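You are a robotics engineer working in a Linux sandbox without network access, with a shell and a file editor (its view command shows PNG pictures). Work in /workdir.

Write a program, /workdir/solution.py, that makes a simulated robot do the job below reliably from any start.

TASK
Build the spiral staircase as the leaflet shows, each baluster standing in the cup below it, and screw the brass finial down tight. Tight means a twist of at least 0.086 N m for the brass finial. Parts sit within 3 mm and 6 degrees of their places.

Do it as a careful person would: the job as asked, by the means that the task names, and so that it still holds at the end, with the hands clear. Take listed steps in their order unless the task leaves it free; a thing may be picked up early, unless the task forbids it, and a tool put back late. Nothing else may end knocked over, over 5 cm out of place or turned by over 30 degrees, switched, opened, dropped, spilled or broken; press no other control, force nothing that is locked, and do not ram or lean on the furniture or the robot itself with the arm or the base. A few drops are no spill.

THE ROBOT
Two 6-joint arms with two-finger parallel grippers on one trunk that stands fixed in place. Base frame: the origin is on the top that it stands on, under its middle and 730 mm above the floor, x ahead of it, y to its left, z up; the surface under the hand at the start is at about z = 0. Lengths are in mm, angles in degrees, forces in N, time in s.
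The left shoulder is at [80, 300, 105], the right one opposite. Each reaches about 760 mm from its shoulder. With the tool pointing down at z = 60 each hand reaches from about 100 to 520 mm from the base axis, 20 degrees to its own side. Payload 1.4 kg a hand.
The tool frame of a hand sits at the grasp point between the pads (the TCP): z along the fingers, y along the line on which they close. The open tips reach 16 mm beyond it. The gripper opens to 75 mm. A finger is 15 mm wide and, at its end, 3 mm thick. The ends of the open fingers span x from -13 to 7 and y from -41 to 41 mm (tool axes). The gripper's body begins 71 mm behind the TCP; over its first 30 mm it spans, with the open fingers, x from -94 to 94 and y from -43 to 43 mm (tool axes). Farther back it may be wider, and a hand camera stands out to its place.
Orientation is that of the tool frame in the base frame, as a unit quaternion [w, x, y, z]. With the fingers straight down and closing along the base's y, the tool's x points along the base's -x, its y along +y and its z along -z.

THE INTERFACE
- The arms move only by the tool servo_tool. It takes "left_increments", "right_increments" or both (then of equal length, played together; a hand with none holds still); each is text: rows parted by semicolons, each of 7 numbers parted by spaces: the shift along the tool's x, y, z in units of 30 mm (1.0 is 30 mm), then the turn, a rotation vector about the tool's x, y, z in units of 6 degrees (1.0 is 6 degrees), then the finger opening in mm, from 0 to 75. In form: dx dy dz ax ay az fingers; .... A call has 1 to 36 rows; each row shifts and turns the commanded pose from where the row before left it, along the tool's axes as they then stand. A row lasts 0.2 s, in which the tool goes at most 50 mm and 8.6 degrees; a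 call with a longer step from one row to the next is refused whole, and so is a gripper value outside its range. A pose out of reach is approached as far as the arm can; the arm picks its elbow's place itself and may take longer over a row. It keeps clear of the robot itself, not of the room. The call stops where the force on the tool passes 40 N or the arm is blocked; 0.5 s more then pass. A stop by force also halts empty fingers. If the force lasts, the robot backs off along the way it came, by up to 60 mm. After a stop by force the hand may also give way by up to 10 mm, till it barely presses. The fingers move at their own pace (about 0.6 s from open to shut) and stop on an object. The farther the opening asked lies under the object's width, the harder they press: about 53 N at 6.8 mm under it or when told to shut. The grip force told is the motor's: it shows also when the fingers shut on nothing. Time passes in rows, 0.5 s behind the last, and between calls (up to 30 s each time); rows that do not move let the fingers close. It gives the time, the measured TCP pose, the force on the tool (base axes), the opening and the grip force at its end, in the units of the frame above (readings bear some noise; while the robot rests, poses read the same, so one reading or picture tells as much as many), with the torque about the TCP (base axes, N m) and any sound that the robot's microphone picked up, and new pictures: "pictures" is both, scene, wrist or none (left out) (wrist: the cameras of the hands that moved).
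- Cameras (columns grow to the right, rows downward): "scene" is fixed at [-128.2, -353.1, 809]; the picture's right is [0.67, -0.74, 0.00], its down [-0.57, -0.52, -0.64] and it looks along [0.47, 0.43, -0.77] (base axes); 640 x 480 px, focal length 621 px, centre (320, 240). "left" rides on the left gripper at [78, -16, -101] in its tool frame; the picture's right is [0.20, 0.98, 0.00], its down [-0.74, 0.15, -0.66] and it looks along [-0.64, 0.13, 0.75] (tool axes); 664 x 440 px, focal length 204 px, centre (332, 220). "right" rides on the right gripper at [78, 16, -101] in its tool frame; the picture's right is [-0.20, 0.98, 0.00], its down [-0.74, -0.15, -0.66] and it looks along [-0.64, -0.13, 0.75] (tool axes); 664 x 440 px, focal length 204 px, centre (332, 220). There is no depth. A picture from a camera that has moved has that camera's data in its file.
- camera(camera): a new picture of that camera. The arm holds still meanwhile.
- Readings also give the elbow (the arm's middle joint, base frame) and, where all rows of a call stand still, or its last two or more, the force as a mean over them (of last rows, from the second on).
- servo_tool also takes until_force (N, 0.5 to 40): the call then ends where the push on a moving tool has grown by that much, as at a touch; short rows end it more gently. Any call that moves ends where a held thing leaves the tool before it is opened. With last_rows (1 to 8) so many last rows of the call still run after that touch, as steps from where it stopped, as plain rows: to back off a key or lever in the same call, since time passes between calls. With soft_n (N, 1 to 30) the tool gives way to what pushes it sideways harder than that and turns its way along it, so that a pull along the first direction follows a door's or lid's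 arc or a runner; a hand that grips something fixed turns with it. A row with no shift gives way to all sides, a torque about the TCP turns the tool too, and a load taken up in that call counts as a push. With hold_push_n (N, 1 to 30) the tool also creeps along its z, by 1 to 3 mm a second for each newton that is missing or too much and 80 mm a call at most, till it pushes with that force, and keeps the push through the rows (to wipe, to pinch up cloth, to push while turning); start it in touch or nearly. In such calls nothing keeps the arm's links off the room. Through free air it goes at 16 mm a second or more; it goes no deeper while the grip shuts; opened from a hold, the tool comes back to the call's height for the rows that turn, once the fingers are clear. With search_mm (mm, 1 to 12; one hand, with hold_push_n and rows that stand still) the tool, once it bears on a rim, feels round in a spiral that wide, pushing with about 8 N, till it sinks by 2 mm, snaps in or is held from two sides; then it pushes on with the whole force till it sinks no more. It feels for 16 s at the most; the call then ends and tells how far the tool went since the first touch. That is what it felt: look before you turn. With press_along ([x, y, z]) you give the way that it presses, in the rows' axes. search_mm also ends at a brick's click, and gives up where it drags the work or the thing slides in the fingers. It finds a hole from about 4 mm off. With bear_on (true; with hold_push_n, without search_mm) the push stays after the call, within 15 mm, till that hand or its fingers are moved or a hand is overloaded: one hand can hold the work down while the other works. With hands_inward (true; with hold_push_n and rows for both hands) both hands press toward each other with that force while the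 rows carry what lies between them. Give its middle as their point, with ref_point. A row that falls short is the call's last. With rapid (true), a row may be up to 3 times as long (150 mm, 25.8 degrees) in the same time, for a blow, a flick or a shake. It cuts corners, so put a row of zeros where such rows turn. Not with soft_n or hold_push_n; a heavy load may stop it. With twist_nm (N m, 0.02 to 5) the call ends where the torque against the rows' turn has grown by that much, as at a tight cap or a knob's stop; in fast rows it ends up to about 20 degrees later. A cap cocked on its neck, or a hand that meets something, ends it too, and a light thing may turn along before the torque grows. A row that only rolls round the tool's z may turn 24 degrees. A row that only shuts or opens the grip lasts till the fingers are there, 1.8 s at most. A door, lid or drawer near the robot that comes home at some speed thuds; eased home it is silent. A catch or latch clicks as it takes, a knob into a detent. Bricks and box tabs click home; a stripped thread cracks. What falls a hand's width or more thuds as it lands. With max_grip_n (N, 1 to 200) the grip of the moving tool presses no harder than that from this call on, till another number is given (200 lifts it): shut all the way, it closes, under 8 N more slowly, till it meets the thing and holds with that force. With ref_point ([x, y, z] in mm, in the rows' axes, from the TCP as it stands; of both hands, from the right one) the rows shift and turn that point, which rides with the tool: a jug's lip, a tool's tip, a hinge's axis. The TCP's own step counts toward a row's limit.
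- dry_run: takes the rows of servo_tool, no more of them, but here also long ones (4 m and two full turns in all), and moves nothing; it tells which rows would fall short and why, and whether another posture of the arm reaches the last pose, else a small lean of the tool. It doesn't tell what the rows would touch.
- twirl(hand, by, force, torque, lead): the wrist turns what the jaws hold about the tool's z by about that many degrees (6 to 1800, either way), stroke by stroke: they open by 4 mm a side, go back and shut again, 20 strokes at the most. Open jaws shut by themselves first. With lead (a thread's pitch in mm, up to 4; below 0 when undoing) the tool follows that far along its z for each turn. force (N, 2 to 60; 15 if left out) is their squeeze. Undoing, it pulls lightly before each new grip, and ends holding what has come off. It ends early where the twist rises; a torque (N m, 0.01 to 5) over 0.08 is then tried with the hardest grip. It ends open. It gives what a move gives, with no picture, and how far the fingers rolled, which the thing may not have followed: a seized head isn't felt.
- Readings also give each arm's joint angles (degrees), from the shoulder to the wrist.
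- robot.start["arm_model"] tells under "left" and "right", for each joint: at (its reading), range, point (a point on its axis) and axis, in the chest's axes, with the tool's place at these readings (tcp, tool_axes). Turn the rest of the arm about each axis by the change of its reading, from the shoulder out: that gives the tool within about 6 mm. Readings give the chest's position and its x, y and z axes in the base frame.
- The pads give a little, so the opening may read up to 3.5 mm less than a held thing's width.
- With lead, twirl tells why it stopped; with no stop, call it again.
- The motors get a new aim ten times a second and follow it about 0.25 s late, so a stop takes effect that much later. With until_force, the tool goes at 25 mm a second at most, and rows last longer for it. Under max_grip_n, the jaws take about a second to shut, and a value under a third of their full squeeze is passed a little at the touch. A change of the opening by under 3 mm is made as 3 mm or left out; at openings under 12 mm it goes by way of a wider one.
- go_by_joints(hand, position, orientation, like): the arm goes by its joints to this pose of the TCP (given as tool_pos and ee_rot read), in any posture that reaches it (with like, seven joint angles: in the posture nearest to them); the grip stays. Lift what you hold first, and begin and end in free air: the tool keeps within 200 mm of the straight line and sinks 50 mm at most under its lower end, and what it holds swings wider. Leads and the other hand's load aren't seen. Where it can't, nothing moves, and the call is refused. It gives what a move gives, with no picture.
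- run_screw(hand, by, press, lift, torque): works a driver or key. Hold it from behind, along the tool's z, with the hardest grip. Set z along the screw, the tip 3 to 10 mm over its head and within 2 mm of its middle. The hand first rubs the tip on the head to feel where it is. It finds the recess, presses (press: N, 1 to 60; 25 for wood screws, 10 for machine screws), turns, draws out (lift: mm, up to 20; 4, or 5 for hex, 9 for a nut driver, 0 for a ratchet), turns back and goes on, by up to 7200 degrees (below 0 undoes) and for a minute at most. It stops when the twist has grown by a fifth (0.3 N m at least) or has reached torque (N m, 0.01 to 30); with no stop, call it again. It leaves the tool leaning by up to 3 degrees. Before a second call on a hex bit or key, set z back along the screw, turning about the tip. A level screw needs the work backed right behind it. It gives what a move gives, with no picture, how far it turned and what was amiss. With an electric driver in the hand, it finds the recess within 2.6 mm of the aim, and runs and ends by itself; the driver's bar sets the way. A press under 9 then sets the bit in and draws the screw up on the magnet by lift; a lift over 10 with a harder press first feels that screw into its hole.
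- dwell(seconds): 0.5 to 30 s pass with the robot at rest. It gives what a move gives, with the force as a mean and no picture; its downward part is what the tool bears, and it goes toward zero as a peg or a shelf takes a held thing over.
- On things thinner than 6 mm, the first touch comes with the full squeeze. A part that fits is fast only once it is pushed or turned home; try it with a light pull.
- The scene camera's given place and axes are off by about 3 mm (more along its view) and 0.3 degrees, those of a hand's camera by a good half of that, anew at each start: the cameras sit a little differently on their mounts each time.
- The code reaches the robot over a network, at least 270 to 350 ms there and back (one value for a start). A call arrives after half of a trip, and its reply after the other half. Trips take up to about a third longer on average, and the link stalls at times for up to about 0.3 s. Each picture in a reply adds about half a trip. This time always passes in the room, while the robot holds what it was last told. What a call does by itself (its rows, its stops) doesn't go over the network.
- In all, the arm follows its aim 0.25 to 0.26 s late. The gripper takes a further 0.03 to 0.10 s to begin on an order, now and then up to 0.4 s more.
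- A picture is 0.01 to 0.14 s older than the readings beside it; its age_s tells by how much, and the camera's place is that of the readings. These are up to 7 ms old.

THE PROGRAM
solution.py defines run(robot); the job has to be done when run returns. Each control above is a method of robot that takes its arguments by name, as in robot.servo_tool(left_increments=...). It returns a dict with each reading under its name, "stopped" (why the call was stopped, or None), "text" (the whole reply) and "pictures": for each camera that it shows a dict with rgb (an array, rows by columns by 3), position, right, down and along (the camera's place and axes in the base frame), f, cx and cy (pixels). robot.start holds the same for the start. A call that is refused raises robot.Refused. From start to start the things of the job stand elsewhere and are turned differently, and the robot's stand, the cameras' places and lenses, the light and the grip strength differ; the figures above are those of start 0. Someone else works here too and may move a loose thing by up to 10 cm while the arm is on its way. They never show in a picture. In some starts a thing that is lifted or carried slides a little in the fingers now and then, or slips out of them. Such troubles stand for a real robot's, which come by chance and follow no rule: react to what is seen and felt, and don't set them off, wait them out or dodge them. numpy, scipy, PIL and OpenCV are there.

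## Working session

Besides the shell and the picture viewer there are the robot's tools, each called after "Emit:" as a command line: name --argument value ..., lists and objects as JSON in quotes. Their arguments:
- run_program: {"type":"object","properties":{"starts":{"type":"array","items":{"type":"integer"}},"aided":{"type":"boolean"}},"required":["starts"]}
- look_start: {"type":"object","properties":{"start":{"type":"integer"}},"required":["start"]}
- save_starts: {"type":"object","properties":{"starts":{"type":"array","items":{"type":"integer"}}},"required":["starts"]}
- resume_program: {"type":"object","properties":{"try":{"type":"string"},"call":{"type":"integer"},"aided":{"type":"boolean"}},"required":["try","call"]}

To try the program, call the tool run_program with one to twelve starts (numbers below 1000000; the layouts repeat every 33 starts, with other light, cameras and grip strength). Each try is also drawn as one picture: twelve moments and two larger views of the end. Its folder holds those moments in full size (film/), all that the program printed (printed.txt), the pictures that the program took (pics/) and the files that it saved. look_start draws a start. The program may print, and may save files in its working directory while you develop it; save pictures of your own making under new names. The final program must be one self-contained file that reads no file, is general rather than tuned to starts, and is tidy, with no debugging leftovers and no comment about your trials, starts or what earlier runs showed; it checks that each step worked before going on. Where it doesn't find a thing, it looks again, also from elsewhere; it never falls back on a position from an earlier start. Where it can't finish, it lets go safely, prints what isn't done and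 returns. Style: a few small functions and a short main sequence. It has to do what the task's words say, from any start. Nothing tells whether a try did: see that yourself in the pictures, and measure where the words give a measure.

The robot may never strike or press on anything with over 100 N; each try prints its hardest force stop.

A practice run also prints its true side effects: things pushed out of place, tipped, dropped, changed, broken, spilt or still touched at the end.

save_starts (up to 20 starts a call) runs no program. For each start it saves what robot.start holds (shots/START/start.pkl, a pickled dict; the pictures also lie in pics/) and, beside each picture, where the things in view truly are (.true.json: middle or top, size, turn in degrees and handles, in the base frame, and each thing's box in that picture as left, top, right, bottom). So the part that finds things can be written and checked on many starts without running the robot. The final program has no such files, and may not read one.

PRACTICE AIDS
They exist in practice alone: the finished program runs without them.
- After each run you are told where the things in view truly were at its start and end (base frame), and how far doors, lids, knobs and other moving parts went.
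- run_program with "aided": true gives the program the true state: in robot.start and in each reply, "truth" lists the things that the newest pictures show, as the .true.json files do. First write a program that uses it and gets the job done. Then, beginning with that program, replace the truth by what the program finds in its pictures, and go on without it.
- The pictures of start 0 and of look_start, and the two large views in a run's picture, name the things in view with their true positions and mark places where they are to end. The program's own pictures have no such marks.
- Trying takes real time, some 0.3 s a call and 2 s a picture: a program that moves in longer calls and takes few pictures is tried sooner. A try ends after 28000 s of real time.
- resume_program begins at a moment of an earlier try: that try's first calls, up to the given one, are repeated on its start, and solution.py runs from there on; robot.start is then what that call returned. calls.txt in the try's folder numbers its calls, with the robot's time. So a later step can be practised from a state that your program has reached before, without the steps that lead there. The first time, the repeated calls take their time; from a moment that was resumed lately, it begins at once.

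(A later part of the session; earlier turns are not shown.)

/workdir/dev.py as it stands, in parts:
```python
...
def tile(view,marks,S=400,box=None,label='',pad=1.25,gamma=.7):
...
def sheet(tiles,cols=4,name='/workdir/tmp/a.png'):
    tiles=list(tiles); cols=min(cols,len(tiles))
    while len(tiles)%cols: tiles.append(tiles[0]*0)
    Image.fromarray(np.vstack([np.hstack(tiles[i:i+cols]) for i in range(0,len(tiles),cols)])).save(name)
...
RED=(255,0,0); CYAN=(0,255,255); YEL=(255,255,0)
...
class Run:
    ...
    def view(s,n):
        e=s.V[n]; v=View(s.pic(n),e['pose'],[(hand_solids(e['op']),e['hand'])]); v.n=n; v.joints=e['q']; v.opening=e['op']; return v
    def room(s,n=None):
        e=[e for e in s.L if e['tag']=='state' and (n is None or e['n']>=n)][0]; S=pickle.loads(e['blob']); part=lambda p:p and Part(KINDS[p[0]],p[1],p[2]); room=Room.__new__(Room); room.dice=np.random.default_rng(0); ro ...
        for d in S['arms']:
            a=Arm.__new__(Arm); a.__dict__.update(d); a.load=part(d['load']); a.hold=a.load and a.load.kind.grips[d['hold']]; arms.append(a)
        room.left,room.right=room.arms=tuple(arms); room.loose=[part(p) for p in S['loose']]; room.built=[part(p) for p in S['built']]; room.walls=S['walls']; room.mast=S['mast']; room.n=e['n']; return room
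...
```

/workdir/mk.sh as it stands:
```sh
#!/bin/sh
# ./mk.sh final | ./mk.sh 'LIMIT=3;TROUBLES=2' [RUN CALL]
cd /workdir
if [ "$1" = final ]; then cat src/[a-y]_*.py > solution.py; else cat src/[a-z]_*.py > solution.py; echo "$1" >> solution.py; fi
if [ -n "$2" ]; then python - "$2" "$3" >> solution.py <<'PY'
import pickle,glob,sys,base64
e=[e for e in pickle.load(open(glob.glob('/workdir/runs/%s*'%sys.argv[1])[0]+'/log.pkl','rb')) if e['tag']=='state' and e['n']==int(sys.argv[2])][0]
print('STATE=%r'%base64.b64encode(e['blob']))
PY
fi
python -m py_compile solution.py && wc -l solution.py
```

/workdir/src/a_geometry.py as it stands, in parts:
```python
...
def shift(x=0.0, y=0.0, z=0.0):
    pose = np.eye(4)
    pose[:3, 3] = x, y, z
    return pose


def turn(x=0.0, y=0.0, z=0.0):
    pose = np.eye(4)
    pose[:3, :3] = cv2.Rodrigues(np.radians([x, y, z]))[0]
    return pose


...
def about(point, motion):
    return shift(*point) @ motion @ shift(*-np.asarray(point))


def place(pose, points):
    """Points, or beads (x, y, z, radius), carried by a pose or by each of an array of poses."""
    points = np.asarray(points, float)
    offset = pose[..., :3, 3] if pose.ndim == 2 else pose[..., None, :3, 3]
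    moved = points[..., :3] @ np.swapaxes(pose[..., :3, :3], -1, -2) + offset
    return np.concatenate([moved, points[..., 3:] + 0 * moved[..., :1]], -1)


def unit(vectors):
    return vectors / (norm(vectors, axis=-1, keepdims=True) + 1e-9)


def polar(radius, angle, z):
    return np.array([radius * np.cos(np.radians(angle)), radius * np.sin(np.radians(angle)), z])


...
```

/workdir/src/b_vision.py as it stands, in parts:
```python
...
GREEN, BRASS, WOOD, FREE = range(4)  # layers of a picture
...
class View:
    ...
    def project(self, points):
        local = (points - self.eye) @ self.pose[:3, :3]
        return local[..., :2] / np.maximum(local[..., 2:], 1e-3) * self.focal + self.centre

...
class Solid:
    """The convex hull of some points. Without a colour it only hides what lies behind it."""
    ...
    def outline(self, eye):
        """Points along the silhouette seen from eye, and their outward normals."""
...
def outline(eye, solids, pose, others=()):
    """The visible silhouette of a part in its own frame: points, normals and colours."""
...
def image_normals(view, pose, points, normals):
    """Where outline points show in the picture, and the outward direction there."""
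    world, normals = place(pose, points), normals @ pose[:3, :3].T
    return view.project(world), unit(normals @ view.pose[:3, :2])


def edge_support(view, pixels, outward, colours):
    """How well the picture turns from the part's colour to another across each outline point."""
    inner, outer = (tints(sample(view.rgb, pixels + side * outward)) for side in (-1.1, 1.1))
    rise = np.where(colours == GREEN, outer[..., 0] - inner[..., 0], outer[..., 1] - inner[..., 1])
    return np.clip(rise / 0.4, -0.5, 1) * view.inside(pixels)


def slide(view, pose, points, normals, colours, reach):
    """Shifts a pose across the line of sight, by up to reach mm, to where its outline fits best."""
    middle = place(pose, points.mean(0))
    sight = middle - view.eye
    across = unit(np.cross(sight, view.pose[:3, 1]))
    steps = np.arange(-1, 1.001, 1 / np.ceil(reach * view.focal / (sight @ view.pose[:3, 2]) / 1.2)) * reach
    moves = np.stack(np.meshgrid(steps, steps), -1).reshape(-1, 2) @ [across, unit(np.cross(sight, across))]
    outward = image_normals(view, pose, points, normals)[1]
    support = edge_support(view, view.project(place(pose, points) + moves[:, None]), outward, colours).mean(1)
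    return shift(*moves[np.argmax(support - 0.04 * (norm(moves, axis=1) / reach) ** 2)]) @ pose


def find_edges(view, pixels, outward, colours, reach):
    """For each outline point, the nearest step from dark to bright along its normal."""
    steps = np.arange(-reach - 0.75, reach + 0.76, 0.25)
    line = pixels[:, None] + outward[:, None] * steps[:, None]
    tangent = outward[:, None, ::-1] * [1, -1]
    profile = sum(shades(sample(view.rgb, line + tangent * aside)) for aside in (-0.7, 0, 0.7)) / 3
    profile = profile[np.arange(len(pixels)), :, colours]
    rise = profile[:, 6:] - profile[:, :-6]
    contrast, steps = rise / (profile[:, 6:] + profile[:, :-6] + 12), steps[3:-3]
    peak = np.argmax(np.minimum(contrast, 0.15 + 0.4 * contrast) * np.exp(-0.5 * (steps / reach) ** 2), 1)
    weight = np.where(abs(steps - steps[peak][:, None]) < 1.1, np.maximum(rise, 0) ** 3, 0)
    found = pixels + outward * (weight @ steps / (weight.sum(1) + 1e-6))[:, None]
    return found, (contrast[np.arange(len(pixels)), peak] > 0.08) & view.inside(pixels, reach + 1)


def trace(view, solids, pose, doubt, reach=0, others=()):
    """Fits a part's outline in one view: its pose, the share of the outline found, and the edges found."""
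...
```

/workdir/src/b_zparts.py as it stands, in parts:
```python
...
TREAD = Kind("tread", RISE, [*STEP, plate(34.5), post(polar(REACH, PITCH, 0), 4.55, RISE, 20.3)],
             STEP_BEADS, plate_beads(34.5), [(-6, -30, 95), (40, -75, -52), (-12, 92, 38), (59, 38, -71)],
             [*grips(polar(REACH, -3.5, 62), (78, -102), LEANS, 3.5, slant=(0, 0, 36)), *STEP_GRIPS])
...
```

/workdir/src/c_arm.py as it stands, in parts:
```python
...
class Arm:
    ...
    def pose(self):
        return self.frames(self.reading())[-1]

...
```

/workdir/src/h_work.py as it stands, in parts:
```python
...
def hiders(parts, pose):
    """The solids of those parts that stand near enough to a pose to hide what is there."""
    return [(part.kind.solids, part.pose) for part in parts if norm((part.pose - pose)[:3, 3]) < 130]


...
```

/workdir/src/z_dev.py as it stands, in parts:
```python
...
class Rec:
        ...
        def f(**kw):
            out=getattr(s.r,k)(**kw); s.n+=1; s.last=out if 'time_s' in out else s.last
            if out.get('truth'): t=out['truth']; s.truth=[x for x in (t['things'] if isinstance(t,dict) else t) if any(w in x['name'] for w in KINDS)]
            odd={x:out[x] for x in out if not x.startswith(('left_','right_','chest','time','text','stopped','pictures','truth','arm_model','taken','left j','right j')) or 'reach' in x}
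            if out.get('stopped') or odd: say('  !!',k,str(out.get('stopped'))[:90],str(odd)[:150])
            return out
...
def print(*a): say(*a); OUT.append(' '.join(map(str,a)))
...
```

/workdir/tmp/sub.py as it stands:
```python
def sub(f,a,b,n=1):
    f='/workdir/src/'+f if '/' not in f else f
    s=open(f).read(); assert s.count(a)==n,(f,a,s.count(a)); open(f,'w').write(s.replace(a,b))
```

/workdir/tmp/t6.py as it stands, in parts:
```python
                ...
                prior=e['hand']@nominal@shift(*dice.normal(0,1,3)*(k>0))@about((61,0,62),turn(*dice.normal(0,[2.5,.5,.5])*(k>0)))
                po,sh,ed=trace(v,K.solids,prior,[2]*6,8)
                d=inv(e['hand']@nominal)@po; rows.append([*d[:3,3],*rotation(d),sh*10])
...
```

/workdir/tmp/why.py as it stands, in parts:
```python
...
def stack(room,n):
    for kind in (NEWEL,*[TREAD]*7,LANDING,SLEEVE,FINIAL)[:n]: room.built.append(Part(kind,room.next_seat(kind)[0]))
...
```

View /workdir/tmp/a.png

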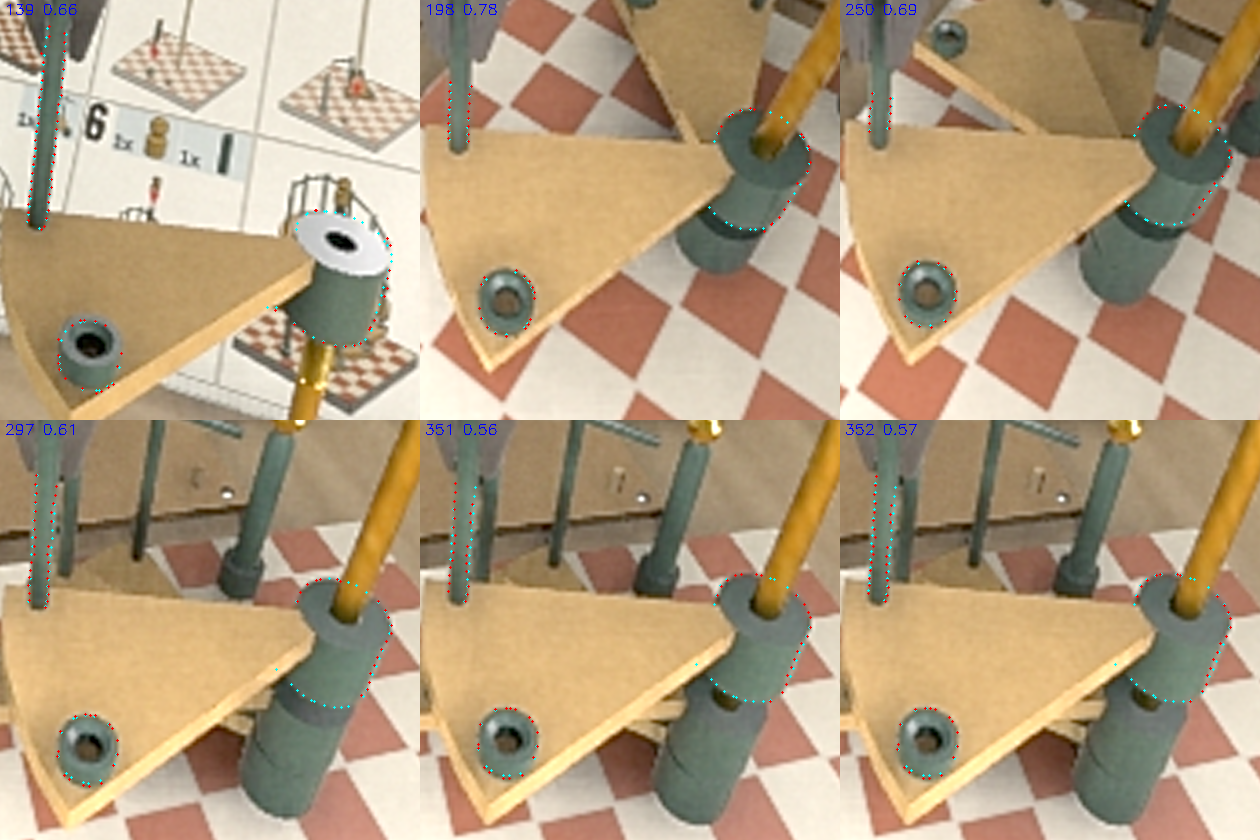

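```bash
cd /workdir; export OMP_NUM_THREADS=1 OPENBLAS_NUM_THREADS=1; python - <<'E'
import sys; sys.path.insert(0,'tmp')
from sub import sub
s=open('src/b_vision.py').read()
a=s[s.index('def slide('):s.index('def find_edges(')]
b='''def slide(view, pose, points, normals, colours, reach, doubt):
    """Shifts a pose across the line of sight, by up to reach mm, and turns it to where its outline fits best."""
    middle = place(pose, points.mean(0))
    sight, arms = middle - view.eye, place(pose, points) - middle
    across, outward = unit(np.cross(sight, view.pose[:3, 1])), image_normals(view, pose, points, normals)[1]
    steps = np.arange(-1, 1.001, 1 / np.ceil(reach * view.focal / (sight @ view.pose[:3, 2]) / 1.2)) * reach
    moves = np.stack(np.meshgrid(steps, steps), -1).reshape(-1, 2) @ [across, unit(np.cross(sight, across))]
    moves, dice = np.c_[moves, 0 * moves], np.random.default_rng(0)
    for size in (1, 0.7, 0.5, 0.3, 0):
        moved = middle + arms + moves[:, None, :3] + np.cross(np.radians(moves[:, None, 3:]), arms)
        support = edge_support(view, view.project(moved), outward, colours).mean(1)
        best = moves[np.argsort(0.04 * ((moves / np.r_[[reach] * 3, doubt[3:]] / [1, 1, 1, 3, 3, 3]) ** 2).sum(1) - support)[:12]]
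        moves = np.vstack([best, best.repeat(30, 0) + dice.normal(0, size, (360, 6)) * np.r_[0.8, 0.8, 0.8, doubt[3:]]])
    return shift(*best[0, :3]) @ about(middle, turn(*best[0, 3:])) @ pose


'''
sub('b_vision.py',a,b)
sub('b_vision.py',"slide(view, pose, points, normals, colours, reach)\n","slide(view, pose, points, normals, colours, reach, doubt)\n")
E
python tmp/t6.py 027_start0 027_start3 027_start25 027_start7 | cut -c1-200 | awk 'NR<=13 || /^\[/'
```

```text
start0 137 5 mean [ 0.8 -0.1  0.2  0.4 -0.1 -0.2  8.7] sd [0.  0.2 0.1 0.5 0.1 0.2 0.6] rx -0.9 1.0
start0 166 5 mean [ 0.5  0.2  1.3  1.4  0.1 -0.9  8.7] sd [0.  0.3 0.1 0.2 0.1 0.1 1.1] rx 1.1 1.8
start0 199 5 mean [ 0.9  0.6  0.6  1.1 -0.1 -0.1  8.1] sd [0.1 0.1 0.1 0.2 0.2 0.2 1.3] rx 0.8 1.6
start3 134 4 mean [ 0.6  0.1  0.7 -0.5 -0.   0.1  8.1] sd [0.1 0.2 0.1 0.1 0.1 0.  0.5] rx -0.7 -0.4
start3 182 1 mean [ 0.6 -0.5 -0.3 -0.5  0.3 -0.   9. ] sd [0. 0. 0. 0. 0. 0. 0.] rx -0.5 -0.4
start25 133 5 mean [ 0.1  1.7  0.4 -1.6  0.8  0.2  7. ] sd [0.3 0.3 0.5 0.7 0.3 0.3 1.1] rx -2.7 -0.3
start25 170 5 mean [ 0.6 -0.5 -1.5  0.4  0.4 -0.2  8.2] sd [0.1 0.2 0.1 0.3 0.1 0.2 0.2] rx -0.1 1.1
start25 198 4 mean [ 1.   1.  -1.8  2.9 -1.1  0.3  7.8] sd [0.4 0.2 3.  1.9 0.7 0.3 0.4] rx 0.7 4.9
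start25 222 5 mean [ 1.   0.2  0.8  0.5  0.  -0.4  9. ] sd [0.  0.1 0.  0.1 0.1 0.2 0.3] rx 0.4 0.8
start25 250 2 mean [ 1.5 -0.6 -0.9  2.7 -3.3  0.4  7.2] sd [0.  0.2 3.6 3.3 0.2 0.4 0.3] rx -0.6 6.4
start25 297 1 mean [ 0.6  0.8  0.8  0.2 -0.1  0.1  6. ] sd [0.  0.  0.  0.  0.  0.  0.1] rx 0.2 0.3
start25 351 4 mean [0.5 0.4 2.2 0.3 0.1 0.1 6.2] sd [0.4 0.2 0.4 0.5 0.4 0.2 0.4] rx -1.0 1.0
start7 149 5 mean [ 0.5  0.1  0.8  0.7 -0.   0.2  8.3] sd [0.1 0.5 0.2 0.3 0.1 0.2 0.5] rx 0.3 1.0
[0.12 0.15 0.45 0.43 0.19 0.14 0.35] 10.35337781906128
```

```bash
cd /workdir; export OMP_NUM_THREADS=1 OPENBLAS_NUM_THREADS=1; python - <<'E'
import sys; sys.path.insert(0,'tmp')
from sub import sub
sub('/workdir/tmp/t6.py',"po,sh,ed=trace(v,K.solids,prior,[2]*6,8)","po,sh,ed=trace(v,K.solids,prior,[2]*6,8,hiders(R.room(n).built[:-1 if n>R.room(n).n else None],prior))")
E
python tmp/t6.py 027_start0 027_start25  2>&1| cut -c1-200 | awk 'NR<=13 || /^\[/'; python - <<'E' | cut -c1-200
from dev import *
R=Run('027_start25')
for n in (133,136,139,143,145,148,150,153): print(n,[(t['centre'],t['tilt'],t['yaw']) for t in R.V[(n,'left')]['truth'] if 'tread' in t['name'] and (t['centre'][2]>45)])
E
```

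```text
start0 137 5 mean [ 0.8 -0.   0.1  0.4 -0.1 -0.3  8.8] sd [0.1 0.3 0.1 0.4 0.2 0.3 0.5] rx -0.5 1.0
start0 166 5 mean [ 0.5  0.2  1.4  1.3  0.2 -0.8  8.5] sd [0.2 0.8 0.3 0.9 0.2 0.5 1.5] rx -1.1 2.5
start0 199 5 mean [ 0.8  0.7  0.7  0.9  0.  -0.2  7.4] sd [0.3 0.6 1.3 0.4 0.4 0.3 2.7] rx -0.5 1.5
start25 133 5 mean [ 0.1  1.7  0.3 -1.5  0.8  0.2  7. ] sd [0.2 0.3 0.5 0.7 0.3 0.3 1.1] rx -2.6 -0.3
start25 170 5 mean [ 0.6 -0.6 -1.5  0.4  0.4 -0.2  8.2] sd [0.1 0.2 0.1 0.3 0.1 0.3 0.2] rx -0.0 0.9
start25 198 4 mean [ 1.   0.5  0.3  0.7 -0.6 -0.1  6.1] sd [2.  2.6 0.7 2.2 0.8 0.3 4. ] rx -3.2 5.0
start25 222 5 mean [ 1.   0.2  0.8  0.5 -0.  -0.4  9.1] sd [0.  0.1 0.  0.2 0.1 0.2 0.2] rx 0.0 0.8
start25 250 2 mean [ 1.2 -0.7  2.2  0.3 -2.7  0.1  8.4] sd [0.2 0.2 0.1 0.8 0.6 0.1 0.2] rx -0.8 2.0
start25 297 1 mean [ 0.6  0.3  0.5 -1.3 -0.3 -0.1  7.3] sd [0.2 0.4 0.7 0.2 0.  0.4 0.7] rx -1.6 -1.1
start25 351 4 mean [ 0.1  0.2  0.8  0.4  0.  -0.1  5.6] sd [0.6 0.9 1.1 1.4 0.5 0.4 4. ] rx -1.9 3.5
[0.4  0.63 0.49 0.76 0.32 0.29 1.51] 6.037610054016113
133 [([293.0, 581.0, 78.0], 17, 164.0)]
136 [([341.0, 351.0, 267.0], 1, 110.0)]
139 [([342.0, 351.0, 259.0], 1, 109.0)]
143 [([343.0, 350.0, 258.0], 1, 109.0)]
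145 [([342.0, 351.0, 244.0], 1, 109.0)]
148 [([344.0, 351.0, 56.0], 1, 105.0)]
150 [([344.0, 352.0, 51.0], 1, 105.0)]
153 [([342.0, 352.0, 50.0], 2, 105.0)]
```

```bash
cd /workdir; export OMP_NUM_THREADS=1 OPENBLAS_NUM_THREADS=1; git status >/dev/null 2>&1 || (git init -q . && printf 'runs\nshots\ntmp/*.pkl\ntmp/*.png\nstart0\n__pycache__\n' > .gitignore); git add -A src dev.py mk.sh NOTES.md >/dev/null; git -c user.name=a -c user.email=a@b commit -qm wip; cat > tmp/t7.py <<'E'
import sys; sys.path.insert(0,'/workdir')
from dev import *
np.set_printoptions(precision=2,suppress=True,linewidth=200)
D=[]
for name in ('027_start0','027_start25','027_start7','027_start3'):
    R=Run(name)
    for e in R.T:
        if e['kind']=='tread' and e['share']>.75 and norm(e['vpose'][:3,3]-e['fit'][:3,3])<190:
            v=R.view(e['n']); v.pose=e['vpose']; po,sh,ed=trace(v,TREAD.solids,e['fit'],[2]*6,0)
            if sh>.82: D.append((v,po,ed))
print(len(D))
def shape(x,z):
    # two straight edges and an arc
    a=np.linspace(x[0],x[1],12)
    return Solid([(polar(x[2],t,h)) for t in a for h in (x[5],x[6])]+[(x[7],x[3],h) for h in (x[5],x[6])]+[place(turn(z=30),(x[7],x[4],h)) for h in (x[5],x[6])],BRASS)
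x=np.array([-4,34.5,68,-.4,.4,13,17,5.])
for it in range(3):
    S=shape(x,0); rows=[]
    for v,po,ed in D:
        others=[s for s in TREAD.solids if s.colour is not None]
        p,nr,c=outline(v.eye,[S],po,[(others,po),*v.hand]); px,ow=image_normals(v,po,p,nr); f,u=find_edges(v,px,ow,c,2.5)
        d=((f-px)*ow).sum(1)*norm(place(po,p)-v.eye,axis=1)/v.focal
        rows.append(np.c_[p,nr,d][u])
    rows=np.vstack(rows); r=np.hypot(rows[:,0],rows[:,1]); a=np.degrees(np.arctan2(rows[:,1],rows[:,0])); top=rows[:,2]>15
    arc=r>x[2]-.3
    for nm,m in (('first',~arc&(a<15)),('last',~arc&(a>15)),('arc',arc)):
        for t in (1,0):
            for lab,mm in ((('in',r<35),('out',r>=35)) if nm!='arc' else (('lo',a<15),('hi',a>=15))):
                k=m&(top==t)&mm
                if k.sum()>10: print(nm,'top' if t else 'bot',lab,k.sum(),'n',rows[k,3:6].mean(0),'d',np.percentile(rows[k,6],[25,50,75]))
    break
out=[]
for v,po,ed in D[::len(D)//6][:6]:
    p,nr,c=outline(v.eye,[S],po,[(others,po),*v.hand]); px,ow=image_normals(v,po,p,nr); f,u=find_edges(v,px,ow,c,2.5)
    out.append(tile(v,[(px,CYAN),(f[u],RED)],420,pad=1.2))
sheet(out,3)
E
python tmp/t7.py | cut -c1-200
```

```text
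50
first top in 47 n [-0.05 -0.68  0.7 ] d [-0.56 -0.46  0.24]
first top out 21 n [-0.05 -0.66  0.73] d [-0.45 -0.4   1.17]
first bot out 65 n [-0.04 -0.54 -0.84] d [1.16 1.3  1.38]
last top in 373 n [-0.27  0.39  0.87] d [-0.12  0.91  1.49]
last top out 285 n [-0.27  0.4   0.87] d [-0.14  0.74  1.52]
last bot in 42 n [-0.55  0.8  -0.23] d [0.29 0.35 1.49]
last bot out 81 n [-0.53  0.78 -0.3 ] d [0.33 0.44 1.27]
arc top lo 171 n [0.93 0.02 0.27] d [-0.2  -0.04  0.96]
arc bot lo 76 n [ 0.97 -0.01 -0.07] d [-0.28 -0.09  0.4 ]
arc bot hi 43 n [ 0.85  0.39 -0.31] d [-0.19  0.    0.53]bash: git: command not found
bash: git: command not found
bash: git: command not found
```

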